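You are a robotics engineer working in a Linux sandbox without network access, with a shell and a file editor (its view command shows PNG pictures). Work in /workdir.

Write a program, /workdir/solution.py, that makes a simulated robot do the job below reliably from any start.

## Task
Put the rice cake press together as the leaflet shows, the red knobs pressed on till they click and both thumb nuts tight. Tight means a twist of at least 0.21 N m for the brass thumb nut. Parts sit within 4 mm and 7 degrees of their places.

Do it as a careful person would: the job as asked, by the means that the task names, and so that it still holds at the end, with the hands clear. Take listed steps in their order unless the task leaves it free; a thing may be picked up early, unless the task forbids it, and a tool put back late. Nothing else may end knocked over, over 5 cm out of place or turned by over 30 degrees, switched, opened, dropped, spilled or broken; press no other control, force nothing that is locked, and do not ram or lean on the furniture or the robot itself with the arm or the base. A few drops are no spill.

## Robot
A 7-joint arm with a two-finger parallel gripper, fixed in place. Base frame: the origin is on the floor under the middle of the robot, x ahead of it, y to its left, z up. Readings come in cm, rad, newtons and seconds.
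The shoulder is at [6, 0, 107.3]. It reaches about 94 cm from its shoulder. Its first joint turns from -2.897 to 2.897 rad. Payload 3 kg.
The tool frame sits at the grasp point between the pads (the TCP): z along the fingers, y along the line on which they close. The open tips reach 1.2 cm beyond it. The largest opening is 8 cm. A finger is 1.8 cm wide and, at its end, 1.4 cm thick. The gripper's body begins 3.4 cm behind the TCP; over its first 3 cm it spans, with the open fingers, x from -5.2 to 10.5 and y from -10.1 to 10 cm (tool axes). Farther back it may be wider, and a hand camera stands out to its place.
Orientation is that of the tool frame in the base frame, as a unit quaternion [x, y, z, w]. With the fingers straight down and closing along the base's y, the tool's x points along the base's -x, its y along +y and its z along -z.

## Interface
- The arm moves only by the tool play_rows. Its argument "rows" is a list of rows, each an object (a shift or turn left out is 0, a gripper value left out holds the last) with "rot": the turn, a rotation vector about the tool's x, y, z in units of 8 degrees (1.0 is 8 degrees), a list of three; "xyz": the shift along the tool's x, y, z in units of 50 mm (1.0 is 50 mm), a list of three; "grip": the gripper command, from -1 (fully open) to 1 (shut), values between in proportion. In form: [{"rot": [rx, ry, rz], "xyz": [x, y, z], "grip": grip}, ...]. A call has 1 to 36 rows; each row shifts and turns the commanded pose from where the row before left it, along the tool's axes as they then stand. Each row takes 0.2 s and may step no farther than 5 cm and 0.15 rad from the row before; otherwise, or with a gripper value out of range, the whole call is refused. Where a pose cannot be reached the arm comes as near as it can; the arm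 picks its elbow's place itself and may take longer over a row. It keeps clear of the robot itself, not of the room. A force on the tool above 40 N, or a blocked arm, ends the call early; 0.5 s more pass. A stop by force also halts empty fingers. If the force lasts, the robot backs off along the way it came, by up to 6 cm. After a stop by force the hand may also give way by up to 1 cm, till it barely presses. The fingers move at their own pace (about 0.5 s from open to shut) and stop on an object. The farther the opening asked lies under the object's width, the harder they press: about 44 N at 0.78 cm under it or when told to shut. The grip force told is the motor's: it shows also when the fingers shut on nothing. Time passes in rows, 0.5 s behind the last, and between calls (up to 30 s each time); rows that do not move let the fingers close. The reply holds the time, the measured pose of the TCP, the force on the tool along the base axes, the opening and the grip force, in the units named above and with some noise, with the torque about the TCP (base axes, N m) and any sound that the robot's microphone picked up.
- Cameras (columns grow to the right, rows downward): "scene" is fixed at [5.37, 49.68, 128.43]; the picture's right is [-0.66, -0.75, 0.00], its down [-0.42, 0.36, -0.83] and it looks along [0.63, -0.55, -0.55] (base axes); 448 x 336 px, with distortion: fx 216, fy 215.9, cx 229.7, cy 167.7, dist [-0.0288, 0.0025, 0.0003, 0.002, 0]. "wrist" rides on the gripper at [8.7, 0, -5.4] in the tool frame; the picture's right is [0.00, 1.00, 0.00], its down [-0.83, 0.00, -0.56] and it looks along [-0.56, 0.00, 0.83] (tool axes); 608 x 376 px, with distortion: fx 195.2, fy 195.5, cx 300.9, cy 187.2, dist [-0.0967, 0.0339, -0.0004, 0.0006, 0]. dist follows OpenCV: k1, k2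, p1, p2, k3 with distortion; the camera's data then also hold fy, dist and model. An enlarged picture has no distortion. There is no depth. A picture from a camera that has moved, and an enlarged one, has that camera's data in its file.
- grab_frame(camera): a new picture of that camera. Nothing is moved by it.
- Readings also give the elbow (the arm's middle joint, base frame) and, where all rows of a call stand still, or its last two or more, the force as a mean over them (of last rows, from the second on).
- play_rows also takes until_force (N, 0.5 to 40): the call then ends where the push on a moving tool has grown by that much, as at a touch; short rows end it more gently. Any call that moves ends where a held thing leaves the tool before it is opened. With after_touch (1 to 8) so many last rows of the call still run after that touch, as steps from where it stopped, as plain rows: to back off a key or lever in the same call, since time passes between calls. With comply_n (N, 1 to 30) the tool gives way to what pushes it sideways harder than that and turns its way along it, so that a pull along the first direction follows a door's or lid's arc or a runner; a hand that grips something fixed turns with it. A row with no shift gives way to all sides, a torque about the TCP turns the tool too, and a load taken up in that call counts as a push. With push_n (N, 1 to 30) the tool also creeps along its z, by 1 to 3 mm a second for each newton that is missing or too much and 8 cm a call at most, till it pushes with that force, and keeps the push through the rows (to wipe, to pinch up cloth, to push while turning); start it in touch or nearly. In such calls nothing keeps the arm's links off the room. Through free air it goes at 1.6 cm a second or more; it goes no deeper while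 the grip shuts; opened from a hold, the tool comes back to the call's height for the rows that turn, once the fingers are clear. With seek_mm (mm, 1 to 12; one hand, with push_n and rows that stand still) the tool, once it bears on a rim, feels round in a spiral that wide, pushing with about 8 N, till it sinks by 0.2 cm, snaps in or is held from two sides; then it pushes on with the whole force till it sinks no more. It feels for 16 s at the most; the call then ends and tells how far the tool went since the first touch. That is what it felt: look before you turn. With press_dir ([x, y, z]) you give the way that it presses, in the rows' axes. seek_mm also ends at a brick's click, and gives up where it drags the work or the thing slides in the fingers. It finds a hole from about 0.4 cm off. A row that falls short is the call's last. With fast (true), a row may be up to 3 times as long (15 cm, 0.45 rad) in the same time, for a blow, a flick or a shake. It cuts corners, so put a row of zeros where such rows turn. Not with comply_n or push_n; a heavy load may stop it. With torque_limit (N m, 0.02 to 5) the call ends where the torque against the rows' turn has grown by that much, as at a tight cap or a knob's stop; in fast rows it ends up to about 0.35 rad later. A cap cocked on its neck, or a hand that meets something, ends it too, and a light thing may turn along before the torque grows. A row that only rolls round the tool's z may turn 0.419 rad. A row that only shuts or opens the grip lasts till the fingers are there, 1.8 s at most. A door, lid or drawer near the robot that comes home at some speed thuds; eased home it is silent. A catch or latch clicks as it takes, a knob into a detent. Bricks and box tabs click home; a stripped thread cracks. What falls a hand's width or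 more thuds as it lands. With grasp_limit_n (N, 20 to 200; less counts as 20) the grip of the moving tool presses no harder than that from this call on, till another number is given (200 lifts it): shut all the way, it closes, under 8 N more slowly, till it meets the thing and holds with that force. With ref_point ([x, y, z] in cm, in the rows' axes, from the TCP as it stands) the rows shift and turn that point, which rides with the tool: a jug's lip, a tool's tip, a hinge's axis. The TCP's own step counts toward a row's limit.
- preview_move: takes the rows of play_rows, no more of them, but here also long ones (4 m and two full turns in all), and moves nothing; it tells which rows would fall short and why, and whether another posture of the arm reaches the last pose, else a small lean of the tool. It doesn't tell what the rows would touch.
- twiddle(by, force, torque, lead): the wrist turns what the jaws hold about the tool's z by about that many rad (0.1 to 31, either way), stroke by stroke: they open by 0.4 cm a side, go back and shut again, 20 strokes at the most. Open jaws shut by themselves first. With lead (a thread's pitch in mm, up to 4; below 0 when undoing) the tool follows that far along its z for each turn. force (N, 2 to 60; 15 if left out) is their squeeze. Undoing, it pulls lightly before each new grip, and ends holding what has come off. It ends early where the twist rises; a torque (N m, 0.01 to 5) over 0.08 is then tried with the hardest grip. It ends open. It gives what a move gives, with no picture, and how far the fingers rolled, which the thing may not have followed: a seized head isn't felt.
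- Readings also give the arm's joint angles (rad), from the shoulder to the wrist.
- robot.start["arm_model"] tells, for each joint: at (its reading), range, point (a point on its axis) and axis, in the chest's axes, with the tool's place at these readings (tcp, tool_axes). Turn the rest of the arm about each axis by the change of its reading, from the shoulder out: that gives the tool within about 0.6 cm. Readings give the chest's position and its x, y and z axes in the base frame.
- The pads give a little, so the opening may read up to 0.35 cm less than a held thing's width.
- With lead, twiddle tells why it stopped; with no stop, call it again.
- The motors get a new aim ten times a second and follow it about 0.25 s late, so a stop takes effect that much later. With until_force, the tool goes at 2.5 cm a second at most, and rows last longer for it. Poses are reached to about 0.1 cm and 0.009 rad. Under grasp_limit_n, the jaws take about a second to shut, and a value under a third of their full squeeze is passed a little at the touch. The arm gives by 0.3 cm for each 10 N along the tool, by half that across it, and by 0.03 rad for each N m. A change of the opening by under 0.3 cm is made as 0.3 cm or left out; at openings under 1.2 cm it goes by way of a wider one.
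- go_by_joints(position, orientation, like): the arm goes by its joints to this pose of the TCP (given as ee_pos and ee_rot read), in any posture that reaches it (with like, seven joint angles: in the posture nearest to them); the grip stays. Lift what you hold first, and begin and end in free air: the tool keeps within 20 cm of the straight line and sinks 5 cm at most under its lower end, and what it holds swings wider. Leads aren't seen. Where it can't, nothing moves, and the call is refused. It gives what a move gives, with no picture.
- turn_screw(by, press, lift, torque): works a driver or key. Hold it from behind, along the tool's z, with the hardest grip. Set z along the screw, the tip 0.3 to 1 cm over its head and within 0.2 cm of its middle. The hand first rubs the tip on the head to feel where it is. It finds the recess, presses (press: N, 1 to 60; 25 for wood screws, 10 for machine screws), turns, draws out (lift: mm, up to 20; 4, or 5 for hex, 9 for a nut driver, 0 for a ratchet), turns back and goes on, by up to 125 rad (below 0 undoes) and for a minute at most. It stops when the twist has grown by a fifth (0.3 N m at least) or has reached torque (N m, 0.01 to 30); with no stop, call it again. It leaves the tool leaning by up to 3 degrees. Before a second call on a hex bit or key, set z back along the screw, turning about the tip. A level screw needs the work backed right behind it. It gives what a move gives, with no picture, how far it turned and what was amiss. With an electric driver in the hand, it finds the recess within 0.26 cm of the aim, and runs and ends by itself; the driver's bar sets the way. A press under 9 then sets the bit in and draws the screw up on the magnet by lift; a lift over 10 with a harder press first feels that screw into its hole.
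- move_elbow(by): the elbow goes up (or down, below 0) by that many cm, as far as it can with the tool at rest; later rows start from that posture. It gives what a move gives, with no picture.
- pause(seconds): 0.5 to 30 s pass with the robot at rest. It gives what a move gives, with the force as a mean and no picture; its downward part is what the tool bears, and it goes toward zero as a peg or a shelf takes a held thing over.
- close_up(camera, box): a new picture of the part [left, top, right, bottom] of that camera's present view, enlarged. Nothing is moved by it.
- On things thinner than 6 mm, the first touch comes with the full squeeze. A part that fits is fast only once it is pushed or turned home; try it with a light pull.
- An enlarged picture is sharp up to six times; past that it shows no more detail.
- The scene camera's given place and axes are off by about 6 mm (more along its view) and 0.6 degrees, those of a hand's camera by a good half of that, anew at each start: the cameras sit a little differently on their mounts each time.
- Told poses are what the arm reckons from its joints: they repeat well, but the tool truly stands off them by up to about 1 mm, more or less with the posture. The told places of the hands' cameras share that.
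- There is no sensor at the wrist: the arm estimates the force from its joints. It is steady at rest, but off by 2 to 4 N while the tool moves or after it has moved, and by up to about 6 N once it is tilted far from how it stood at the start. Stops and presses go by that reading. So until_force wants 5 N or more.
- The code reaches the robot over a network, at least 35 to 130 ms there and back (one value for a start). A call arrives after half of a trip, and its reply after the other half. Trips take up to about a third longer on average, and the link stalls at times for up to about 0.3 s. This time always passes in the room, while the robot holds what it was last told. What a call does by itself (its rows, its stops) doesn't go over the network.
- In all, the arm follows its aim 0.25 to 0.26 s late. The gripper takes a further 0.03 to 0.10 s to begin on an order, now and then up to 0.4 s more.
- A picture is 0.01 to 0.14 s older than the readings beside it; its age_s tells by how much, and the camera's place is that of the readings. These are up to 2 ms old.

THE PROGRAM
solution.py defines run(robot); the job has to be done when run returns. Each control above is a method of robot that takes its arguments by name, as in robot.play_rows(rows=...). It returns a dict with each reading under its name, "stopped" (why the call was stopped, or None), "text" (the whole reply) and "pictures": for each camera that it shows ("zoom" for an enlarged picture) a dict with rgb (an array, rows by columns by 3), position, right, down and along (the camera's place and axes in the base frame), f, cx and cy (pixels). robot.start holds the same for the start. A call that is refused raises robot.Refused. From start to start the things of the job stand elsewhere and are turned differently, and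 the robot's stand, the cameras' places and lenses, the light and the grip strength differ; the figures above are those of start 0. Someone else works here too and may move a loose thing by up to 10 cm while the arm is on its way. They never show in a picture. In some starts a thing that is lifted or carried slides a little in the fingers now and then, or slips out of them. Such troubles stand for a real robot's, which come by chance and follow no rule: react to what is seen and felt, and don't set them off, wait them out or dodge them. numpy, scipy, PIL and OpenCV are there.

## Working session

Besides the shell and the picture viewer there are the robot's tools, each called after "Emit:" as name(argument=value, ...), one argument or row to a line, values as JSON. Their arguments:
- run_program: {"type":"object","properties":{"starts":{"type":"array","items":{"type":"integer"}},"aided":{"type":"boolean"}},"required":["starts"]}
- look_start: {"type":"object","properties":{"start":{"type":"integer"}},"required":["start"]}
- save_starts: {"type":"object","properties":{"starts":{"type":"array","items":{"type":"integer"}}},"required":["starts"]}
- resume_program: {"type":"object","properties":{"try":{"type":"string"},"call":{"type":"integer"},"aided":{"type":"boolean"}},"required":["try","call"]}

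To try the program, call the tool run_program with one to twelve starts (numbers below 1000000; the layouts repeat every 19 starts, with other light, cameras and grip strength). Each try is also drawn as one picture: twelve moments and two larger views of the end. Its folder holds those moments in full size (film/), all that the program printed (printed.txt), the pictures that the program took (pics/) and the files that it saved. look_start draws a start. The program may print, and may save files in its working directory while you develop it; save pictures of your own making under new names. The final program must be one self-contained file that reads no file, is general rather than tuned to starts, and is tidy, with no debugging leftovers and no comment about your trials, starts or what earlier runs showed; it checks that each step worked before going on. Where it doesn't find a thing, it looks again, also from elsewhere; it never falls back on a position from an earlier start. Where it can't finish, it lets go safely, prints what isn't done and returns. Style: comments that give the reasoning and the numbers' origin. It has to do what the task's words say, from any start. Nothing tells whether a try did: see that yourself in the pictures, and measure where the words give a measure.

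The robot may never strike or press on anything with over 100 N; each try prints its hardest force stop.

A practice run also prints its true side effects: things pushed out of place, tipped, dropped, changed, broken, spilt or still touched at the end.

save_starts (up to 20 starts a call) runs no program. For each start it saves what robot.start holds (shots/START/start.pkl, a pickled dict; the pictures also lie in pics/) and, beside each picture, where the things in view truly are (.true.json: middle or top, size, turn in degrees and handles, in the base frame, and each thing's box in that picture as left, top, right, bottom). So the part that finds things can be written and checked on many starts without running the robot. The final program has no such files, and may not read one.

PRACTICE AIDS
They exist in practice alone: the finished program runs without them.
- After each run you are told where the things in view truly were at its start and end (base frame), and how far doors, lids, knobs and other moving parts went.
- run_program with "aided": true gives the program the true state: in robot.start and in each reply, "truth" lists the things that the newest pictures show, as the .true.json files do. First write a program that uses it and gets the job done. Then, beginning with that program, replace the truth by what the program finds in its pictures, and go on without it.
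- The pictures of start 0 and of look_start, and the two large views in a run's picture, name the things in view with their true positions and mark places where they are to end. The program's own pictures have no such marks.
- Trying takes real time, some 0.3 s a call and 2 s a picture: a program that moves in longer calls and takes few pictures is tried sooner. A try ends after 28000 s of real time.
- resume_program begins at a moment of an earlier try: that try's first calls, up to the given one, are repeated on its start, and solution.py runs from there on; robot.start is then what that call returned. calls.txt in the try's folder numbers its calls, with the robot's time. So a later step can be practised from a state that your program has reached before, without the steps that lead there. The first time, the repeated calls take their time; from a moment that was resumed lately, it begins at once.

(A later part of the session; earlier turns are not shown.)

```bash
cd /workdir; cat src/50_room.py src/55_grasps.py
```

```text
# ---------------------------------------------------------------- room for the hand

# Boxes round the hand in the tool frame, as two corners; the fingers are added by their opening.
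HAND = [((-2.35, -10.1, -5.5), (2.35, 10.1, -3.4)),     # the body, which widens toward the wrist
        ((-2.8, -10.2, -7.5), (2.8, 10.2, -5.5)),
        ((-3.2, -10.4, -12.6), (3.2, 10.4, -7.5)),
        ((-5.2, -1.8, -8.5), (0.0, 1.8, -3.4)),         # a plug's housing
        ((0.0, -2.1, -10.0), (8.5, 2.1, -3.9)),         # the camera's stalk
        ((8.5, -2.1, -10.0), (10.7, 2.1, -5.2)),        # and the camera
        ((-2.5, -9.0, -19.0), (2.5, 9.0, -12.0))]       # the handle on the last link
LAST_LINK = (4.5, -10.2)                    # its radius, and where along the tool it begins
WRIST = (20.7, 8.8)                         # the wrist lies so far behind the TCP and beside the tool's axis
UPPER_ARM, FOREARM = 32.7, 39.3             # from the arm's model; the forearm's axis lies 12 degrees steeper
ARM_SPAN = (22.5, 71.5)                     # how near and how far from the shoulder the wrist can be
# The last joint allows -119 to 209 degrees between the hand's yaw and its azimuth; near those
# ends the elbow swings out.
TWIST = (-100.0, 190.0)
LEAFLET_LEAN, LEAFLET_TOP = 20.0, 100.0
CORNERS = np.array(list(itertools.product((0, 1), repeat=3)))


def twist(pose):
    return wrap(pose.yaw - azimuth(pose.place), -135.0)


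def wrist_of(places, fingers):
    """Where the wrist is for these TCP places and directions of the fingers."""
    behind = places - WRIST[0] * fingers
    inward = SHOULDER - behind
    inward = inward - (inward * fingers).sum(-1, keepdims=True) * fingers
    return behind + WRIST[1] * inward / np.linalg.norm(inward, axis=-1, keepdims=True)


def span(pose):
    return float(np.linalg.norm(wrist_of(pose.place, pose.axis(2)) - SHOULDER))


def wrist_angles(pose):
    """How far the hand bends down from the forearm, and how far the forearm rolls for a hand that leans
    sideways. The roll is most where the two are in line, and it adds to the twist of the last joint."""
    fingers = pose.axis(2)
    reach = wrist_of(pose.place, fingers) - SHOULDER
    length, out = np.linalg.norm(reach), heading(bearing(reach))
    dip = np.arccos(np.clip((length ** 2 + FOREARM ** 2 - UPPER_ARM ** 2) / (2 * length * FOREARM), -1, 1))
    slope = np.arcsin(reach[2] / length) - dip - np.radians(12.0)
    bend, side = fingers @ (np.sin(slope) * out - np.cos(slope) * UP), fingers @ np.cross(UP, out)
    # The elbow takes up the first 5 degrees by swinging out.
    return np.degrees([np.arcsin(bend), np.arctan2(side - np.clip(side, -0.09, 0.09), max(bend, 1e-3))])


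def at_ease(pose):
    """Whether the arm holds this pose with its elbow up and no joint near its end."""
    if not ARM_SPAN[0] < span(pose) < ARM_SPAN[1]:
        return False
    bend, roll = wrist_angles(pose)         # the wrist bends up by 33 degrees at most
    return bend > -25 and abs(roll) < 35 and all(TWIST[0] < twist(pose) + share * roll < TWIST[1] for share in (0, 1))


def at_a_stretch(pose):
    """Whether the arm holds this pose at all. When it is nearly straight, it can roll about itself
    so that the hand lies in its plane; the last joint's turn is then reckoned from that plane."""
    inward = pose.inv().apply(SHOULDER)
    return at_ease(pose) or (60.0 < span(pose) < ARM_SPAN[1] + 0.3 and -110 < wrap(bearing(inward), -135.0) < 212
                             and -125 < twist(pose) < 215)


def within_reach(pose, spare=0.0):
    """The pose, drawn toward the robot as far as the arm needs."""
    for _ in range(60):
        if span(pose) <= ARM_SPAN[1] - spare:
            break
        pose = pose.shifted(-0.5 * heading(azimuth(pose.place)))
    return pose


def finger_boxes(opening):
    """A finger is 1.4 cm thick at its end and about 2.6 cm at its root."""
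    return [((-x, side * opening / 2, z0), (x, side * (opening / 2 + thick), z1))
            for side in (-1, 1) for x, thick, z0, z1 in ((0.95, 1.4, -1.0, 1.2), (1.1, 2.6, -3.4, -1.0))]


def shell(kind):
    """Points on the outside of a part, close enough that no finger fits between them."""
    if kind in TURNED:
        lows = [0.0] + [top for _, top in TURNED[kind]]
        return np.array([radius * heading(angle) + z * UP for (radius, top), low in zip(TURNED[kind], lows)
                         for z in np.linspace(top, low, int(top - low) + 2)
                         for angle in np.linspace(0, 360, max(6, int(9 * radius)), endpoint=False)])
    length, width, top, _ = SLABS[kind]
    points = [[x, y, top] for x in np.linspace(-length / 2, length / 2, int(length) + 1)
              for y in np.linspace(-width / 2, width / 2, int(width / 1.5) + 1)]
    points += (CORNERS[::2] * [length, width, 0] - [length / 2, width / 2, 0]).tolist()
    uprights = {"base": ("post", POST_X), "holder": ("peg", (-3.0, 3.0))}.get(kind, (None, ()))
    return np.vstack([points] + [shell(uprights[0]) + [x, 0, 0] for x in uprights[1]])


SHELLS = {kind: shell(kind) for kind in [*SLABS, *TURNED]}


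def corners_of(boxes):
    return np.array(boxes, float)[:, CORNERS, np.arange(3)].reshape(-1, 3)


class Thing:
    """A part, where it was last seen."""

    def __init__(self, kind, pose, score=1.0):
        self.kind, self.pose, self.score = kind, pose, score
        self.fitted = kind == "base"        # whether it is part of the press
        self.fallen = False                 # whether it lies other than upright on the table

    def points(self):
        return self.pose.apply(SHELLS[self.kind])


class Room:
    """What stands on the table. All of it rises from the table, so a hand that is clear of it at
    some pose is also clear on the way straight down to that pose."""

    def __init__(self):
        self.things = []
        self.leaflet = None                 # the pose of its foot, and its width
        self.clutter = np.zeros((0, 3))
        self.litter = np.zeros((0, 3))      # places where nothing should be set down
        self.table = None
        self.shunned = []                   # poses of the tool at which a grasp has failed

    def loose(self, kind):
        return [thing for thing in self.things if thing.kind == kind and not thing.fitted]

    def avoid(self, thing):
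        """Notes that nothing should be set down where this thing is."""
        self.litter = np.vstack([self.litter, thing.points()])

    def without(self, things):
        room = copy.copy(self)
        room.things = [thing for thing in self.things if thing not in things]
        return room

    def points(self):
        return np.vstack([thing.points() for thing in self.things] + [self.clutter, self.leaflet_edges()])

    def leaflet_edges(self):
        if self.leaflet is None:
            return np.zeros((0, 3))
        (foot, width), rise = self.leaflet, LEAFLET_TOP - TABLE
        side, top = width / 2 * X, rise * (UP + np.tan(np.radians(LEAFLET_LEAN)) * Y)
        corners = [-side, top - side, top + side, side]
        return foot.apply(np.vstack([np.linspace(a, b, 36) for a, b in zip(corners, corners[1:])]))

    def leaflet_gap(self, points):
        """The distance of points from the leaflet, taken as a wedge with its prop behind it."""
        if self.leaflet is None:
            return np.full(points.shape[:-1], np.inf)
        (foot, width), lean = self.leaflet, np.radians(LEAFLET_LEAN)
        x, y, z = np.moveaxis(foot.inv().apply(points), -1, 0)
        in_front = z * np.sin(lean) - y * np.cos(lean)
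        return np.max([in_front, np.abs(x) - width / 2, z + TABLE - LEAFLET_TOP, y - 20.0], axis=0)

    def gaps(self, poses, boxes, arm=True):
        """For each pose of the tool, the least distance (up to 5 cm) of its boxes from the room.

        With `arm`, the arm's last links count too, and so does the table.
        """
        places = np.array([pose.place for pose in poses])
        turns = np.array([pose.turn.as_matrix() for pose in poses])
        boxes = np.sort(np.array(boxes, float), axis=1)
        corners = corners_of(boxes) @ turns.transpose(0, 2, 1) + places[:, None]
        gap = np.minimum(self.leaflet_gap(corners).min(1), 5.0)
        points = self.points()
        if arm:
            gap = np.minimum(gap, corners[..., 2].min(1) - TABLE)
            # The wrist and the forearm, as balls of 6.5 cm on the way to the shoulder; both bulge to the left.
            wrist = wrist_of(places, turns[..., 2])
            back = (SHOULDER - wrist) / np.linalg.norm(SHOULDER - wrist, axis=1, keepdims=True)
            left = np.cross(turns[..., 2], wrist - places) / WRIST[1]
            for ball in (places - WRIST[0] * turns[..., 2], wrist, wrist + 7 * back, wrist + 14 * back,
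                         wrist + 7 * left, wrist + 7 * left + 8 * back):
                if len(points):
                    gap = np.minimum(gap, cKDTree(points).query(ball)[0] - 6.5)
                gap = np.minimum(gap, self.leaflet_gap(ball) - 6.5)
        low, high = corners.min((0, 1)) - 5.0, corners.max((0, 1)) + 5.0
        points = points[((points > low) & (points < high)).all(1)]
        if not len(points):
            return gap
        local = ((points - places[:, None]) @ turns).astype(np.float32).transpose(2, 0, 1).copy()
        for first, last in boxes.astype(np.float32):
            out = [np.maximum(np.maximum(first[i] - local[i], local[i] - last[i]), 0) for i in range(3)]
            gap = np.minimum(gap, np.sqrt((out[0] ** 2 + out[1] ** 2 + out[2] ** 2).min(1)))
        if arm:
            beside = np.maximum(np.hypot(local[0], local[1]) - LAST_LINK[0], 0)
            gap = np.minimum(gap, np.hypot(beside, np.maximum(local[2] - LAST_LINK[1], 0)).min(1))
        return gap

    def hides(self, place, eye):
        """Whether the leaflet or the press stands in the line of sight from `eye` to `place`."""
        sight = np.linspace(place, eye, 80)
        press = [thing.points() for thing in self.things if thing.fitted]
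        if self.leaflet_gap(sight).min() < 0:
            return True
        return bool(press) and cKDTree(np.vstack(press)).query(sight)[0].min() < 0.9


# ---------------------------------------------------------------- choosing how to hold a part

TILTS = (0, -8, -15, -22, -30, 8, 15)       # of the hand, in the order of liking
FAR_TILTS = (21, 28, 34, -38, -45, -52)     # for parts in a corner or at the end of the arm's reach


def tilts_for(kind):
    """The tilts at which a part can be fitted. A nut is turned about the fingers' axis."""
    return (0,) if kind in SLABS or kind == "nut" else TILTS


def tips_under(tilt):
    """How far the fingertips reach below the TCP: they end 1.2 cm beyond it and 0.9 cm to each side."""
    return 1.2 * np.cos(np.radians(tilt)) + 0.9 * abs(np.sin(np.radians(tilt)))


def hold_for(kind, tilt, short=0.0, higher=0.0):
    """The pose of a part in the tool frame when it is taken at this tilt, the TCP `short` of its axis."""
    return Pose([-short * np.sign(tilt), 0.0, TIPS[kind] + higher + tips_under(tilt)], hand_down(0.0, tilt)).inv()


def gape(kind):
    """How far the fingers open for a part. Bars lie close together; a tamper's disc is wider anyway."""
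    return width_of(kind) + (0.8 if kind in SLABS else 1.2)


def lowest(kind, seat, again=False):
    """Where a part is let go. A tube is then a little over its seat, since the post would meet the palm;
    taken `again`, it is held nearer its top."""
    return seat.shifted((2.0 if again else 2.6) * UP) if kind == "tube" else seat


def marks_for(room, kind, tools):
    """How much room the hand has to take or leave a part at each of these poses; below 0 it is too tight.

    A pose is the last choice after one failure there, and none after two; the hand is alike from both sides.
    """
    # Beside a bar the fingers open no more than there is room for.
    boxes = finger_boxes(width_of(kind) + 0.1 if kind in SLABS else gape(kind))
    hand, fingers = room.gaps(tools, HAND), room.gaps(tools, boxes, arm=False)
    failures = [sum(np.linalg.norm(tool.place - old.place) < 2.0 and abs(tool.axis(1) @ old.axis(1)) > 0.92 and
                    tool.axis(2) @ old.axis(2) > 0.92 for old in room.shunned) for tool in tools]
    return np.min([hand - 0.45, 3 * (fingers - 0.15), np.take([1.5, 0.01, -1.0], failures, mode="clip")], axis=0)


def best_pose(room, kind, pose, hold, twisted=45.0, allowed=at_ease):
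    """The tool's pose with the most room for a part so held at `pose`, and its mark.

    A round part may face any way, a bar two.
    """
    yaws = pose.yaw + np.arange(0.0, 360.0, 180.0 if kind in SLABS else 6.0)
    tools = [tool for tool in (standing(pose.place, yaw) * hold.inv() for yaw in yaws) if allowed(tool)]
    if not tools:
        return None, -9.0
    marks = marks_for(room, kind, tools)
    # Among equals: an arm that is not quite stretched, and a twist near the one it has.
    liking = [0.2 * min(ARM_SPAN[1] - span(tool), 2.0) - abs(twist(tool) - twisted) / 1500 for tool in tools]
    best = int(np.argmax(np.where(marks > 0, marks + liking, marks - 1)))
    return tools[best], float(marks[best])


def grasp_for_seat(room, thing, seat, twisted=45.0):
    """A grasp with which the part can also go to its seat, or None."""
    if thing.fallen:                        # a bar is held alike however it lies; a round part has to stand first
        return fallen_grasp(room, thing) if thing.kind in SLABS else None
    kind, room = thing.kind, room.without([thing])
    options = []
    for tilt in tilts_for(kind):
        hold = hold_for(kind, tilt)
        grasp, mark = best_pose(room, kind, thing.pose, hold, twisted)
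        if mark > 0 and kind not in SLABS:
            mark = min(mark, best_pose(room, kind, lowest(kind, seat), hold)[1])
        if mark > 0:
            options.append((mark - abs(tilt) / 30, grasp))
        if mark > 0.6:
            break
    return max(options, key=lambda option: option[0])[1] if options else None


def over_table(tool):
    """How much lower the tool could be before the hand or the fingertips come too near the table."""
    hand, fingers = (tool.apply(corners_of(boxes))[:, 2].min() - TABLE for boxes in (HAND, finger_boxes(4.0)))
    return min(hand - 0.45, fingers - 0.12)


def laid(kind, lean):
    """The pose of a part that touches the plane z = 0 at this lean."""
    part = leaning(lean)
    return part.shifted(-part.apply(SHELLS[kind])[:, 2].min() * UP)


def lying_lean(kind):
    """The lean of a part that lies on its side. A tamper rests on its disc's edge and its pin."""
    return 107 if kind == "tamper" else 90


def set_down(kind, hold):
    """How to put a part so held on the table: the pose of the spot in the tool frame, and the part's lean.

    Let go at up to 38 degrees, a part rocks onto its foot, and a tube at up to 8. If the hand cannot
    tilt far enough for that, the part is laid on its side, to be gripped anew. By its centre of mass,
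    a nut would fall onto its head from 113 degrees on, a knob from 126.
    """
    fingers = hold.inv().axis(2)
    tilt = np.degrees(np.arctan2(fingers[0], -fingers[2]))
    upright, lying = range(0, 4 if kind == "tube" else 31, 3), range(lying_lean(kind), 109 if kind == "nut" else 120, 3)
    for lean in (0,) if kind in SLABS else (*upright, *lying):
        tool = laid(kind, np.copysign(lean, tilt)) * hold.inv()
        if abs(abs(tilt) - lean) < 68 and over_table(tool.shifted(TABLE * UP)) > 0:
            return tool.inv(), lean
    return hold, np.inf


@functools.lru_cache(None)
def holds_across(kind):
    """All ways to hold a part with the fingers closing across its axis, each with the lean it would be left at."""
    middle = {"tamper": 3.9, "tube": 8.8, "nut": 1.0}.get(kind, height_of(kind) / 2) * UP
    # Where that middle lies between the pads. A flat nut can be turned far only if it is held in their corner.
    places = [(0.0, 0.0, z) for z in (0.0, 0.3, 0.6, 0.85)] + [(x, 0.0, 1.0) for x in (-0.5, 0.5)] * (kind == "nut")
    holds = []
    for tilt, place in itertools.product((0,) if kind in SLABS else range(-180, 180, 5), places):
        hold = Pose(middle - hand_down(0.0, tilt).apply(place), hand_down(0.0, tilt)).inv()
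        if hold.apply(SHELLS[kind])[:, 2].min() > -3.0 and (abs(tilt) <= 90 or kind not in REVERSIBLE):
            # A deep grip is worth a few degrees of lean.
            holds.append((hold, set_down(kind, hold)[1] + 5 * np.sum(np.abs(place))))
    return sorted((option for option in holds if option[1] < np.inf), key=lambda option: option[1])


def fallen_grasp(room, thing, most=np.inf):
    """A grasp on a fallen part from which it can be turned as far upright as may be, or None.

    With it the part can be left at a lean of `most` or less.
    """
    kind, room = thing.kind, room.without([thing])
    poses = [thing.pose, turned_over(kind, thing.pose)][:1 + (kind in REVERSIBLE)]
    if kind not in SLABS:
        poses = [spun(pose, np.cross(UP, pose.axis(2))) for pose in poses]
    poses = [pose * standing(np.zeros(3), yaw) for pose in poses for yaw in range(0, 360, 180 if kind in SLABS else 15)]
    poses = [pose for pose in poses if abs(pose.axis(1)[2]) < 0.4]          # the wide hand cannot lean far sideways
    best, grasp = -np.inf, None
    for hold, lean in holds_across(kind):
        if 0.6 - lean / 20 < best or lean > most:
            break
        tools = [tool for tool in (pose * hold.inv() for pose in poses)
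                 if tool.axis(2)[2] < -0.6 and over_table(tool) > 0 and at_ease(tool)]
        for tool, mark in zip(tools, marks_for(room, kind, tools) if tools else []):
            worth = min(mark, 0.6) - lean / 20 - abs(tool.axis(1)[2]) - abs(tool.tilt) / 300
            if mark > 0 and worth > best:
                best, grasp = worth, tool
    return grasp


def any_grasp(room, thing, twisted=45.0, bold=True):
    """A grasp that will do for moving the part on the table, or None.

    A full grip from an easy posture comes first. Failing that, and if `bold`, the arm stretches, and
    the pads take the part off their middle or higher up: a tamper by its pin, others by their upper half.
    """
    if thing.fallen:
        return fallen_grasp(room, thing)
    kind, room = thing.kind, room.without([thing])
    high = {"tamper": 1.9, "ring": 0.3, "knob": 0.4, "nut": 0.3}.get(kind, 0.0)
    awkward = [(0.0, 0.0), (0.5, 0.0), (-0.5, 0.0), (0.0, high), (0.6, high), (-0.5, high), (1.1, 0.0)]
    for allowed, offsets in [(at_ease, awkward[:1]), (at_a_stretch, awkward)][:1 + bold]:
        options = []
        for tilt, (short, higher) in itertools.product((0,) if kind in SLABS else TILTS + FAR_TILTS, offsets):
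            grasp, mark = best_pose(room, kind, thing.pose, hold_for(kind, tilt, short, higher), twisted, allowed)
            if mark > 0:
                ease = min(mark, 0.8) + 0.5 * min(ARM_SPAN[1] - span(grasp), 1.5)
                if ease > 1.5:
                    return grasp
                options.append((ease - abs(tilt) / 90 - abs(short) / 3 - 0.1 * (higher > 0), grasp))
        if options:
            return max(options, key=lambda option: option[0])[1]
    return None


def drag_for(room, thing, skip=0):
    """How shut fingertips on its top can draw a part into the open, as (tool's pose, shift); or None.

    The `skip` best ways are passed over, if there are others.
    """
    room, points, middle = room.without([thing]), thing.points(), middle_of(thing.kind, thing.pose)
    near = points[np.linalg.norm((points - middle)[:, :2], axis=1) < 2.6]
    top = near[near[:, 2] > near[:, 2].max() - 0.15].mean(0)
    others = cKDTree(room.points())

    def openness(way):
        gaps = [min(others.query(points + far * way)[0].min(), room.leaflet_gap(points + far * way).min(),
                    depth_in(room.table, middle + far * way) - 3.0, 8.0) for far in (1.0, 2.0, 4.0, 6.0, 12.0, 18.0)]
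        outward = (flat_distance(middle, SHOULDER) > 70) * way @ heading(azimuth(middle))
        return 3 * min(gaps[:4]) + np.mean(gaps) - 3 * outward

    # A part that rolls falls behind the fingertips, so they begin on its far side. In a ring they hook its rim.
    aheads = (0.6, 1.2, 1.8) if thing.kind == "ring" and not thing.fallen else (-0.3,)
    hands = [Pose(top + tips_under(tilt) * UP, hand_down(yaw, tilt))
             for tilt in TILTS + FAR_TILTS for yaw in range(0, 360, 15)]
    hands = [hand for hand in hands if span(hand) < ARM_SPAN[1] + 2.5]
    ways, drags = sorted(map(heading, range(0, 360, 15)), key=openness, reverse=True), []
    for way, ahead, length in itertools.product(ways, aheads, (6.0, 2.0)):
        tools = [hand.shifted(ahead * way) for hand in hands]
        tools = [tool for tool in tools if at_a_stretch(tool) and at_a_stretch(tool.shifted(length * way))]
        if tools:
            gaps = np.min([room.gaps([tool.shifted(far * way) for tool in tools], HAND + finger_boxes(0.0))
                           for far in np.arange(0.0, length + 1, 2.0)], axis=0)
            liking = np.minimum(gaps, 1.0) - [abs(tool.tilt) / 100 for tool in tools]
            best = int(np.argmax(np.where(gaps > 0.25, liking, -9)))
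            if gaps[best] > 0.25:
                drags.append((tools[best], length * way))
        if len(drags) > skip:
            break
    return drags[-1] if drags else None


def topple_for(room, thing):
    """How shut fingertips can tip over a bar that stands on its edge, as (tool's pose, shift); or None.

    It is to fall toward the side with more room, at worst onto another loose bar.
    """
    if thing.kind not in SLABS or abs(thing.pose.axis(1)[2]) < 0.85:
        return None
    room, points, middle = room.without([thing]), thing.points(), middle_of(thing.kind, thing.pose)
    _, width, thickness, _ = SLABS[thing.kind]
    yaw, top = bearing(thing.pose.axis(0)), middle[2] + width / 2
    bars = [bar for kind in STEPS if kind in SLABS for bar in room.loose(kind)]
    options = []
    for way in (heading(yaw + 90), heading(yaw - 90)):
        flat = standing(at_height(middle + (width + thickness) / 2 * way, TABLE), yaw).apply(SHELLS[thing.kind])
        free, bars_apart = (cKDTree(r.points()[:, :2]).query(flat[:, :2])[0].min() for r in (room, room.without(bars)))
        if min(bars_apart, room.leaflet_gap(flat).min(), min(depth_in(room.table, point) for point in flat)) < 0.6:
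            continue
        # The fingertips rise as the bar's rim does, or their friction would hold it down and it would slide.
        shift = 2.8 * way + 1.1 * UP
        for turn, tilt in itertools.product((90, -90), TILTS):
            start = at_height(middle + ((points - middle) @ way).min() * way - 1.6 * way, top - 1.1)
            hand = hand_down(yaw + turn, tilt)
            tool = Pose(start + (tips_under(tilt) * UP - 1.2 * at_height(hand.apply(UP), 0.0)), hand)
            if at_ease(tool) and room.gaps([tool, tool.shifted(shift)], HAND + finger_boxes(0.0)).min() > 0.25:
                options.append((min(free, 3.0) - abs(tilt) / 30, tool, shift))
    return max(options, key=lambda option: option[0])[1:] if options else None
```

```bash
cd /workdir; cat src/60_arm.py
```

```text
# ---------------------------------------------------------------- the arm and its camera

class Trouble(Exception):
    """A step did not go as planned; it can be tried again after a new look."""


SHORT = "the arm fell short"


def line(start, goal, step, least=1):
    """Poses on the straight way from one pose to another, a row apart."""
    turn = (start.turn.inv() * goal.turn).as_rotvec()
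    count = max(least, int(np.ceil(max(np.linalg.norm(goal.place - start.place) / step, np.linalg.norm(turn) / 0.12))))
    return [Pose(start.place + f * (goal.place - start.place), start.turn * Rotation.from_rotvec(f * turn))
            for f in np.arange(1, count + 1) / count]


def swing(start, goal):
    """Poses on a way round the shoulder, on which the last joint stays within its range."""
    ends = np.array([[azimuth(p.place), flat_distance(p.place, SHOULDER), p.place[2], twist(p)] for p in (start, goal)])
    leans = [about_z(-p.yaw) * p.turn for p in (start, goal)]
    lean = (leans[0].inv() * leans[1]).as_rotvec()
    change = ends[1] - ends[0]
    length = np.linalg.norm([np.radians(change[0]) * ends[:, 1].max(), change[1], change[2]])
    turn = np.radians(abs(change[0] + change[3])) + np.linalg.norm(lean)
    count = max(1, int(np.ceil(max(length / 3.5, turn / 0.13))))     # a row may take 5 cm and 0.15 rad
    poses = []
    for f in np.arange(count + 1) / count:
        around, out, z, twisted = ends[0] + f * change
        poses.append(Pose(at_height(SHOULDER + out * heading(around), z),
                          about_z(around + twisted) * leans[0] * Rotation.from_rotvec(f * lean)))
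    return poses


class Arm:
    """Moves the tool. Each move is reckoned from the pose last read, so no error adds up."""

    def __init__(self, robot, room):
        self.robot, self.room = robot, room
        self.load = None                    # the thing in the fingers
        self.hold = None                    # its pose in the tool frame
        self.width = 0.0                    # and its width between the pads
        self.heard = ""
        self.stalled = False                # whether the last twiddle ended at a rising twist
        self.read(robot.start)

    def read(self, reply):
        self.reply = reply
        self.pose = Pose(reply["ee_pos"], Rotation.from_quat(reply["ee_rot"]))
        self.opening = float(reply["grip_width"])
        self.heard += f" {reply.get('heard', '')}"
        log_reply(reply)  #dbg
        return reply["stopped"]

    def follow(self, poses, rest=0, opening=None, **options):
        """Goes through the poses, a row each, and rests; returns why it was stopped, or None."""
        way = [self.pose]
        for goal in poses + [poses[-1] if poses else self.pose] * rest:
            way += line(way[-1], goal, 4.8)
        steps = [a.inv() * b for a, b in zip(way, way[1:])]
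        rows = [{"xyz": (step.place / 5).tolist(), "rot": (step.turn.as_rotvec(degrees=True) / 8).tolist()}
                for step in steps]
        if opening is not None:
            rows[0]["grip"] = float(np.clip(1 - opening / 4, -1, 1))
        for first in range(0, len(rows), 36):
            stopped = self.read(self.robot.play_rows(rows=rows[first:first + 36], **options))
            if stopped:
                return stopped
            if poses and np.linalg.norm(self.pose.place - way[min(first + 36, len(rows))].place) > 0.8:
                return SHORT
        return None

    def grip(self, opening):
        self.follow([], rest=3, opening=opening)

    def holding(self):
        return self.opening > self.width - 0.45

    def check(self, stopped):
        """Raises if the load is gone or a free move was stopped."""
        if self.load is not None and not self.holding():
            raise Trouble(f"the {self.load.kind} slipped out")
        if stopped:
            raise Trouble(f"a move was stopped: {stopped}")

    def move(self, goal, step=3.0, rest=0, **options):
        self.check(self.follow(line(self.pose, goal, step), rest, **options))

    def rise(self, by, step=1.0):
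        self.move(self.pose.shifted(by * UP), step)

    def push(self, force, rows, **options):
        """Presses straight down with this force for so many rows."""
        self.follow([], rest=rows, push_n=force, press_dir=self.pose.turn.inv().apply(-UP).tolist(), **options)
        self.check(None)

    def stir(self, radius, by):
        """Sinks by so much while it goes round three times at this radius; takes back what it could not sink."""
        start = self.pose
        self.follow([start.shifted(radius * min(5 * f, 1.0, 12 * (1 - f)) * heading(1080 * f) - by * f * UP)
                     for f in np.arange(1, 35) / 34], rest=2)
        self.check(None)
        held = self.pose.place[2] - start.place[2] + by
        if held > 0.15:
            self.rise(held)

    def twiddle(self, **options):
        self.stalled = bool(self.read(self.robot.twiddle(**options)))

    def back_out(self, by=2.0):
        """Goes slowly straight up, off whatever the hand or its load is on or next to."""
        for _ in range(10):
            self.follow(line(self.pose, within_reach(self.pose.shifted(by * UP)), 0.5))
            if self.gaps([self.pose])[0] > 0.5:
                break

    def gaps(self, poses, opening=None):
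        """The room left round the hand, its fingers and its load at these poses."""
        boxes = HAND + finger_boxes(self.opening if opening is None else opening)
        if self.load is not None:
            points = self.hold.apply(SHELLS[self.load.kind])
            boxes.append((points.min(0), points.max(0)))
        return self.room.without([self.load]).gaps(poses, boxes)

    def route(self, goal, opening):
        """Up, across and down, no higher than it takes to pass everything by 1.5 cm.

        Keeping low spares a part a long fall if it slips.
        """
        way = swing(self.pose, goal)
        # Where the way begins or ends close to something, it need not keep farther off than that.
        spare = np.clip(self.gaps([self.pose, goal], opening).min() - 0.1, 0.3, 1.5) if len(way) < 4 else 1.5
        floor = min(self.pose.place[2], goal.place[2])
        while True:
            across = [within_reach(Pose(at_height(p.place, max(p.place[2], floor)), p.turn)) for p in way]
            easy = floor > TABLE + 25 or max(abs(wrist_angles(pose)[1]) for pose in across) < 45
            if floor > LEAFLET_TOP + 12 or easy and self.gaps(across, opening).min() > spare:
                break
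            floor += 1.5
        ends = [line(a, b, 3.0) if np.linalg.norm(a.place - b.place) > 0.01 else []
                for a, b in ((self.pose, across[0]), (across[-1], goal))]
        log("travel", goal.place, round(twist(goal)), round(goal.tilt), "floor", round(floor, 1), "q", np.array(self.reply["joint angles"]))  #dbg
        # A row of rest at each corner keeps the arm from cutting it.
        return ends[0] + ends[0][-1:] + across[1:] + across[-1:] * bool(ends[1]) + ends[1]

    def unwind(self):
        """Brings the elbow back into the upright plane through the hand, if it has swung out of it.

        The first and third joints can wind against each other until one is at its end. The move by
        joints may sink by 5 cm, so it is made well over the leaflet's top.
        """
        if abs(self.reply["joint angles"][2]) < 0.9:
            return
        log("UNWIND", np.array(self.reply["joint angles"]))  #dbg
        height = max(self.pose.place[2], LEAFLET_TOP + 12.0)
        self.follow(line(self.pose, within_reach(Pose(at_height(self.pose.place, height), self.pose.turn), 3.0), 3.0))
        around, twisted = azimuth(self.pose.place), np.clip(twist(self.pose), -60.0, 150.0)
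        if self.pose.place[2] > LEAFLET_TOP + 6.0:
            self.check(self.read(self.robot.go_by_joints(
                position=at_height(SHOULDER + 50.0 * heading(around), height).tolist(),
                orientation=hand_down(around + twisted).as_quat().tolist(),
                like=[float(np.radians(around)), 0.1, 0.0, 1.7, 0.0, 1.3, float(-np.radians(twisted))])))
        log("UNWOUND", np.array(self.reply["joint angles"]), self.pose.place, twisted)  #dbg

    def travel(self, goal, rest=0, opening=None):
        """Goes to a pose through free air. If the arm falls short, it mends its posture and goes on."""
        for again in (False, True, True):
            if self.load is None or again:
                self.unwind()
            stopped = self.follow(self.route(goal, max(self.opening, opening or 0.0)), rest, opening)
            if stopped != SHORT:
                break
            log("SHORT", self.reply["text"].replace("\n", " | "))  #dbg
            self.read(self.robot.move_elbow(by=20.0))
        self.check(stopped)

    def settle(self, goal, probes=((0.0, 0.0, 0.0),), within=0.03):
        """Creeps to a pose until the `probes` (tool frame) lie `within` their places, seen from above.

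        The joints stick and then jump by some 0.5 mm, so this takes a few tries.
        """
        aim = self.pose.place
        for attempt in range(12):
            miss = np.linalg.norm((self.pose.apply(probes) - goal.apply(probes))[:, :2], axis=1).max()
            if miss < within * (1 + attempt / 10) and abs(self.pose.place[2] - goal.place[2]) < 0.12:
                break
            share = 1.0 if miss > 0.15 else 0.6
            step = self.pose.inv() * goal
            aim = aim + share * (goal.place - self.pose.place)
            self.move(self.pose.nudged(share * np.append(step.place, step.turn.as_rotvec())), rest=1)
            if np.linalg.norm(aim - self.pose.place) > 0.25:        # it is held; more would only strain it
                self.move(self.pose.shifted(self.pose.place - aim), rest=1)
                log("HELD")  #dbg
                break
        log("settled", attempt, round(miss, 3))  #dbg

    def lower(self, z, step=0.1, force=7.0, up=UP):
        """Goes down along `up` until the TCP is at `z` or meets something; returns what is left of the way."""
        if self.pose.place[2] > z:
            goal = self.pose.shifted((z - self.pose.place[2]) / up[2] * up)
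            self.follow(line(self.pose, goal, step), until_force=force)
            self.check(None)
        return self.pose.place[2] - z


class Eye:
    """The hand camera. The arm has to be at rest for a picture, which is up to 0.14 s old."""

    # as told: it looks at the fingers at 34.2 degrees
    TOLD = Pose([8.66, 0.0, -5.37], Rotation.from_euler("zy", [90.0, -34.2], degrees=True))

    def __init__(self, robot, arm):
        self.robot, self.arm = robot, arm
        self.lens = robot.start["pictures"]["wrist"]
        self.mount = self.TOLD
        self.wood = wood_colour(self.lens["rgb"])

    def view(self, picture):
        # The picture gives the hand's turn more finely than the readings do.
        tool = Pose(self.arm.pose.place, (told_pose(picture) * self.TOLD.inv()).turn)
        return View(picture, tool * self.mount, self.wood, tool)

    def part(self, box):
        return self.view(self.robot.close_up(camera="wrist", box=[float(b) for b in box])["pictures"]["zoom"])

    def between(self):
        """An enlarged picture of what is between and under the fingers."""
        return self.part([140, 60, 464, 345] if self.arm.opening > 4.5 else [190, 60, 414, 345])

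    def whole(self):
        return self.view(self.robot.grab_frame(camera="wrist")["pictures"]["wrist"])

    def on(self, points, margin=1.0):
        """An enlarged picture that holds these points with a margin, as far as the camera sees them."""
        lens = View(self.lens, self.arm.pose * self.mount, self.wood)
        points = (np.reshape(points, (-1, 1, 3)) + margin * np.vstack([np.eye(3), -np.eye(3)])).reshape(-1, 3)
        size = np.array(lens.image.shape[1::-1], float)
        pixels = np.clip(lens.project(points), 0, size)
        half = size / 2 * np.clip((np.ptp(pixels, axis=0) / size).max(), 1 / 6, 0.75)
        middle = np.clip((pixels.min(0) + pixels.max(0)) / 2, half, size - half)
        return self.part([*(middle - half), *(middle + half)])

    def above(self, place, turn, height):
        """The tool's pose that puts the camera `height` over a place."""
        return Pose(place + height * UP - turn.apply(self.mount.place), turn)
```

```bash
cd /workdir; cat src/70_scout.py
```

```text
# ---------------------------------------------------------------- keeping track of the table

class Scout:
    """Finds the parts, and finds them again when they have been moved."""

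    def __init__(self, robot, arm, eye, room):
        self.robot, self.arm, self.eye, self.room = robot, arm, eye, room
        self.base = None
        self.explored = False
        self.shifts = itertools.cycle((0.0, 7.0, -7.0))
        self.shift = 0.0                    # after each trouble the looks are from a little elsewhere, as glints move
        self.bench = None                   # where the plate lay at first, with y away from the robot
        self.lost = {}                      # for each kind of part, the place where one was last seen or held

    def find_plate(self):
        """Looks for the green plate in the first pictures, then in a sweep round the robot."""
        def views():
            yield self.eye.view(self.robot.start["pictures"]["wrist"])
            scene = self.robot.start["pictures"]["scene"]
            yield View(scene, told_pose(scene), wood_colour(scene["rgb"]))
            for around in (20, -30, 70, -80, 120):
                self.arm.travel(Pose(at_height(SHOULDER + 50 * heading(around), 108), hand_down(around, -5)), rest=2)
                yield self.eye.whole()

        for view in views():
            guesses = slab_guesses(Plan([view], SHOULDER, TABLE + 1, 95, 0.3), "plate")
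            if guesses:
                place = guesses[0].place
                return standing(place, wrap(guesses[0].yaw, azimuth(place) - 180, 180))
        raise Trouble("the green plate is nowhere to be seen")

    def overview(self):
        """Pictures of the whole bench from 42 cm up, over the leaflet's top."""
        self.shift = next(self.shifts)
        turn = hand_down(self.bench.yaw + 180, -24)
        places = [self.bench.apply([x + self.shift, 5.0 - self.shift, 0.0]) for x in (-50, -28, -6, 16, 38)]
        if flat_distance(places[-1], self.arm.pose.place) < flat_distance(places[0], self.arm.pose.place):
            places.reverse()
        views = []
        for place in places:
            self.arm.travel(within_reach(self.eye.above(place, turn, 42.0), 2.0), rest=2)
            views.append(self.eye.part([114, 8, 494, 243]))     # all above the fingers, 44 degrees each way
        keep("overview", views)  #dbg
        return views

    def find_slab(self, views, plan, kind, known=()):
        """The pose of a flat part that lies on the table, or None."""
        guesses = [guess for guess in slab_guesses(plan, kind) if depth_in(self.room.table, guess.place) > 0]
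        # Edges agree less until the camera is calibrated, and the top bar's are faint.
        least = 0.2 if self.eye.mount is Eye.TOLD or kind == "top bar" else 0.55
        pose = best_fit(views, kind, [*guesses, *known], least)
        return None if pose is None else standing(pose.place, wrap(pose.yaw, self.bench.yaw - 90, 180))

    def map_table(self, views):
        """Notes the table, the base, the bars and the leaflet."""
        room = self.room
        plan = Plan(views, self.bench.place, TABLE + 1.1, 70, 0.15)
        room.table = find_table(plan)
        poses = {kind: self.find_slab(views, plan, kind) for kind in ("base", "plate", "press bar", "top bar")}
        if poses["base"] is None or poses["plate"] is None:
            raise Trouble("the base and the plate are not both to be seen")
        room.things = [Thing(kind, pose) for kind, pose in poses.items() if pose is not None]
        self.base = room.things[0]
        room.leaflet = find_leaflet(Plan(views, self.bench.place, TABLE, 75, 0.25), self.base.pose, room.table)
        log("leaflet", [(self.base.pose.inv().apply(p.place), round(p.yaw - self.base.pose.yaw), round(w)) for p, w in [room.leaflet] * (room.leaflet is not None)])  #dbg

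    def calibrate(self, more_views):
        """The camera sits some millimetres off its told place; the parts have less than one of play."""
        plate = self.room.loose("plate")[0]
        views = []
        # Turning the hand all round shows the camera's shift; two heights and tilts tell its lean
        # from that, and both ends of the plate its turn about the fingers.
        for x, twisted, tilt, height in ((13, 165, -10, 20), (-13, 120, -25, 30), (13, 70, 0, 24),
                                         (-13, 20, 5, 20), (13, -30, -25, 30), (-13, -75, -10, 24)):
            place = plate.pose.apply([x, 0.0, 1.0])
            self.arm.travel(self.clear_of_all(self.eye.above(place, hand_down(azimuth(place) + twisted, tilt), height)),
                            rest=2)
            views.append(self.eye.part([152, 0, 456, 188]))
        keep("cal", views)  #dbg
        mount, pose, support = calibrate(views, self.eye.mount, plate.pose)
        log("mount", (self.eye.TOLD.inv() * mount).place * 10, (self.eye.TOLD.inv() * mount).turn.as_rotvec() * 1e3, support)  #dbg
        if support < 0.6:
            raise Trouble("the pictures of the plate do not agree")
        self.eye.mount, plate.pose = mount, pose
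        for view in more_views:
            view.camera = view.tool * mount

    def explore(self):
        self.bench = self.find_plate()
        views = self.overview()
        self.map_table(views)
        self.calibrate(views)
        self.map_table(views)
        self.bench = self.room.loose("plate")[0].pose
        self.notice(views, 45.0)
        plan = Plan(views, self.bench.place, TABLE + 1.1, 70, 0.15)
        self.room.clutter = find_clutter(plan, self.note_litter(plan), self.room.table)
        self.explored = True
        log("found", [(t.kind, round(t.score, 2)) for t in self.room.things])  #dbg

    def survey(self):
        """Looks over the whole bench again, and closely at each part that is not seen where it was."""
        room = self.room
        views = self.overview()
        plan = Plan(views, self.bench.place, TABLE + 1.1, 70, 0.15)
        self.check_press(self.find_slab(views, plan, "base", [self.base.pose]))
        room.things = [thing for thing in room.things if not thing.fallen]      # they are sought anew
        before = {thing: thing.pose.place for kind in STEPS for thing in room.loose(kind)}
        for thing in before:
            thing.score = 0.0
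        for kind in ("plate", "press bar", "top bar"):
            for thing in room.loose(kind):
                pose = self.find_slab(views, plan, kind, [thing.pose])
                if pose is not None:
                    thing.pose, thing.score = pose, 1.0
        self.notice(views, 45.0)
        for thing in [thing for kind in STEPS for thing in room.loose(kind)]:
            if thing not in before or thing.score == 0 or flat_distance(thing.pose.place, before[thing]) > 1.0:
                self.inspect(thing)
        for kind in STEPS:
            self.hunt(kind, views)
        self.note_litter(plan)

    def note_litter(self, plan):
        """Notes where nothing should be set down: on strange things, whose places it returns, or so near
        the pictures' rim that the hand would reach out of them."""
        strange = find_strange(plan, np.vstack([thing.points() for thing in self.room.things]))
        rim = plan.seen & (ndimage.distance_transform_edt(plan.seen) * plan.step < 8.0)
        self.room.litter = np.vstack([strange, plan.points[::10, ::10][rim[::10, ::10]]])
        return strange

    def check_press(self, seen):
        """If the base seems to have moved, its posts decide; the parts on it hide much of its outline."""
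        known = self.base.pose
        if seen is None or np.abs(seen.apply(POSTS) - known.apply(POSTS)).max() < 0.8:
            return
        for pose in (known, seen):
            self.move_press(pose)
            try:
                return self.measure_posts(hand_down(wrap(pose.yaw, azimuth(pose.place) - 45, 180), -15))
            except Trouble:
                self.move_press(known)

    def hunt(self, kind, views):
        """Looks for the missing parts of a kind at the likeliest places, last where one was lost."""
        room, lost = self.room, self.lost.get(kind)

        def missing():
            return sum(thing.kind == kind for thing in room.things) < len(STEPS[kind][0])

        if missing():
            places = suspects(room, views, kind)
            if lost is not None:
                places.sort(key=lambda found: flat_distance(found[0].place, lost.place) / 100 - found[1])
            log("suspects", kind, [(p.place[:2].round(), round(p.yaw), round(s, 2)) for p, s in places])  #dbg
            for pose in [pose for pose, _ in places[:5]] + [lost] * (lost is not None):
                if missing():
                    room.things.append(Thing(kind, standing(at_height(pose.place, TABLE), pose.yaw)))
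                    self.inspect(room.things[-1])
            if lost is not None and missing():
                self.lost[kind] = lost

    def look_round(self, place, margin):
        """Enlarged pictures of a place from four sides, some 30 degrees from the upright."""
        views, yaw = [], azimuth(place) + 90
        for out, left in ((-1, -1), (1, -1), (1, 1), (-1, 1)):
            eye = place + 9.0 * (out * heading(yaw - 90) + left * heading(yaw))
            pose = self.eye.above(eye, hand_down(yaw, -20 - 10 * left), 17.0 + margin / 2)
            self.arm.travel(self.clear_of_all(pose), rest=2, opening=8.0)
            views.append(self.eye.on(place, margin))
        return views

    def inspect(self, thing):
        """Measures a loose part however it lies. Returns whether it is there; if not, it is struck off."""
        room, kind = self.room, thing.kind
        middle = middle_of(kind, thing.pose)
        views = self.look_round(middle, 20.0 if kind in SLABS else 4.0 + height_of(kind) / 2)
        keep("inspect " + kind, views)  #dbg
        others = [other for other in room.things if other.kind == kind and other is not thing]
        press = cKDTree(np.vstack([other.points() for other in room.things if other.fitted])[:, :2])
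        on_press = press.query(thing.points()[:, :2])[0].min() < 2.0
        for level in (0.0, 4.0, 8.0, 12.0)[:4 if on_press else 1]:
            floor = standing(at_height(middle, TABLE + level), bearing(thing.pose.axis(0)))
            pose, support = find_fallen(views, kind, floor, others)
            log("inspect", kind, middle.round(1), level, "->", middle_of(kind, pose), "lean", round(np.degrees(np.arccos(pose.axis(2)[2]))), round(support, 2))  #dbg
            if support > 0.57:              # stray lines can match half of an outline; a part shows more of it
                break
        else:
            self.lose(thing)
            return False
        thing.pose, thing.score = pose, support
        foot = TABLE + SLABS["holder"][2] * (kind == "tube" and pose.place[2] > TABLE + 0.6)
        thing.fallen = bool(pose.axis(2)[2] < 0.98 or thing.points()[:, 2].max() > foot + height_of(kind) + 0.45)
        if not thing.fallen:
            thing.pose = standing(at_height(middle_of(kind, pose), foot), bearing(pose.axis(0)))
        return True

    def lose(self, thing):
        self.room.things.remove(thing)
        self.lost[thing.kind] = thing.pose

    def clear_of_all(self, pose, away=UP):
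        """The pose, raised and drawn in until the hand is within reach and 2 cm from everything."""
        while self.arm.gaps([within_reach(pose, 1.0)])[0] < 2.0:
            pose = pose.shifted(away)
        return within_reach(pose, 1.0)

    def notice(self, views, half, middle=None):
        """Brings the loose round parts up to date with what these views show."""
        room = self.room
        for kind, (count, _, _) in ROUND.items():
            if sum(thing.kind == kind and thing.fitted for thing in room.things) == count:
                continue
            foot = TABLE + SLABS["holder"][2] * (kind == "tube")
            sights = []
            for view in views:
                def possible(top):
                    return depth_in(room.table, top) > -3 and not room.hides(top, view.place)

                centre = view.place if middle is None else middle
                for place, score in find_round(view, kind, foot, centre, half, possible):
                    slant = flat_distance(place, view.place) / (view.place[2] - foot)
                    sights.append((slant, Thing(kind, standing(place), score)))
            seen = []
            for _, thing in sorted(sights, key=lambda sight: sight[0]):         # the steepest view places it best
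                if all(flat_distance(thing.pose.place, other.pose.place) > 2.0 for other in seen):
                    seen.append(thing)
            log("seen", kind, [(self.bench.inv().apply(t.pose.place)[:2].round(), round(t.score, 2)) for t in seen])  #dbg
            self.merge(kind, seen, views)
        # The holder is known by the two tubes on its pegs.
        for a, b in itertools.combinations([thing.pose.place for thing in room.loose("tube")], 2):
            if abs(flat_distance(a, b) - 6.0) < 0.7:
                room.things = room.without(room.loose("holder")).things
                room.things.append(Thing("holder", standing(at_height((a + b) / 2, TABLE), bearing(b - a))))

    def merge(self, kind, seen, views):
        """Takes in new sightings. If the parts then are too many, those that these views miss have gone."""
        room = self.room
        unseen = [thing for thing in room.loose(kind) if thing is not self.arm.load]
        fallen = [middle_of(kind, thing.pose) for thing in unseen if thing.fallen]
        for new in seen:
            old = min(unseen, key=lambda thing: flat_distance(thing.pose.place, new.pose.place), default=None)
            if any(flat_distance(middle, new.pose.place) < 4.0 for middle in fallen):
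                continue
            if old is not None and flat_distance(old.pose.place, new.pose.place) < 2.0:
                old.pose, old.score = standing(at_height(new.pose.place, old.pose.place[2])), new.score
                unseen.remove(old)
            else:
                room.things.append(new)

        extra = sum(thing.kind == kind for thing in room.things) - ROUND[kind][0]
        missed = [thing for thing in unseen if not thing.fallen and any(view.shows(thing.pose.place) for view in views)]
        for thing in sorted(missed, key=lambda thing: thing.score)[:max(extra, 0)]:
            room.things.remove(thing)

    def locate(self, thing, grasp):
        """Looks at a loose part and its surroundings from over its grasp, and measures where it is."""
        kind, top = thing.kind, thing.pose.place + height_of(thing.kind) * UP
        if thing.fallen:
            if not self.inspect(thing):
                raise Trouble(f"the {kind} is not where it was")
            return
        if kind in SLABS:                   # a bar has to lie along the picture's long side
            pose = self.eye.above(top, hand_down(wrap(thing.pose.yaw + 90, azimuth(top) - 90, 180), -20), 28.0)
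        else:
            pose = Pose(top + 18.0 * UP, hand_down(grasp.yaw, np.clip(grasp.tilt, -22, 0)))
        self.arm.travel(self.clear_of_all(pose.shifted(self.shift / 2 * pose.axis(1))), rest=2, opening=8.0)
        view = self.eye.on(thing.points(), 11.0)
        keep("locate " + kind, [view])  #dbg
        self.notice([view], 16.0, top)
        if kind in SLABS:
            pose = self.find_slab([view], Plan([view], top, TABLE + 1.1, 30, 0.12), kind, [thing.pose])
            if pose is None:
                raise Trouble(f"the {kind} is not where it was")
            thing.pose = pose
        if thing not in self.room.things:
            raise Trouble(f"the {kind} is not where it was")
        free = (0, 1, 5) if kind in SLABS else (0, 1)
        pose, support = fit([view], kind, thing.pose, free, shifts_in(X, Y, 0.6, 0.05))
        log("located", kind, pose.place, round(pose.yaw, 2), round(support, 2))  #dbg
        if support < (0.3 if kind in ("top bar", "tube") else 0.45):        # these two have faint edges
            self.lose(thing)
            raise Trouble(f"the {kind} is not where it was")
        thing.pose = pose

    def measure(self, feature, pose, turn, aside=np.zeros(3)):
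        """Looks down on a feature of the press; returns where it is."""
        height = {"cup": 1.0, "pin": 7.4}.get(feature) or height_of(feature)
        top = pose.place + height * UP
        # The picture ends 10 degrees behind the fingers' direction, so a hand that leans forward stands back.
        hand = Pose(top, turn)
        sight = UP - np.tan(np.radians(max(hand.tilt + 3.0, 0.0))) * heading(hand.yaw)
        self.arm.travel(self.clear_of_all(self.eye.above(top + aside + 12.0 * sight, turn, 0.0), sight), rest=2)
        view = self.eye.on(top, 3.6 if feature in ("cup", "ring") else 1.9)
        # A wide search may be drawn down a post's shank, so a narrow one is made as well.
        fits = [fit([view], feature, pose, (0, 1), shifts_in(X, Y, half, 0.04)) for half in (0.2, 0.5, 1.2)]
        found, support = max(fits, key=lambda found: found[1])
        log("measured", feature, found.place, (found.place - pose.place)[:2], round(support, 2), "from", (view.place - top).round(1))  #dbg
        if support < (0.3 if feature in ("cup", "ring") else 0.5):          # they are many-sided, so a circle fits less
            raise Trouble(f"a {feature} of the press is not where it was")
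        return found

    def measure_posts(self, turn):
        """Places the base by the tips of its posts. The look goes past the side of a bar in the hand."""
        base = self.base
        ends = sorted(POST_X, key=lambda x: flat_distance(base.pose.apply([x, 0, 0]), self.arm.pose.place))
        # The camera is 12 cm over the post and about 5.3 cm over the bar, whose side it passes by 1.4 cm.
        aside = -(self.arm.width / 2 + 1.4) * 12.0 / 5.3 * base.pose.axis(1) * (self.arm.load is not None)
        tips = {x: self.measure("post", base.pose * Pose([x, 0, 0]), turn, aside).place for x in ends}
        left, right = (tips[x] for x in POST_X)
        log("posts apart", round(flat_distance(left, right), 3))  #dbg
        if abs(flat_distance(left, right) - 2 * POST_X[1]) > 0.15:
            raise Trouble("the posts' places do not agree")
        self.move_press(standing((left + right) / 2, bearing(right - left)))

    def move_press(self, pose):
        """Notes a new pose of the base and of all that is fitted to it."""
        change = pose * self.base.pose.inv()
        for thing in self.room.things:
            if thing.fitted:
                thing.pose = change * thing.pose
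```

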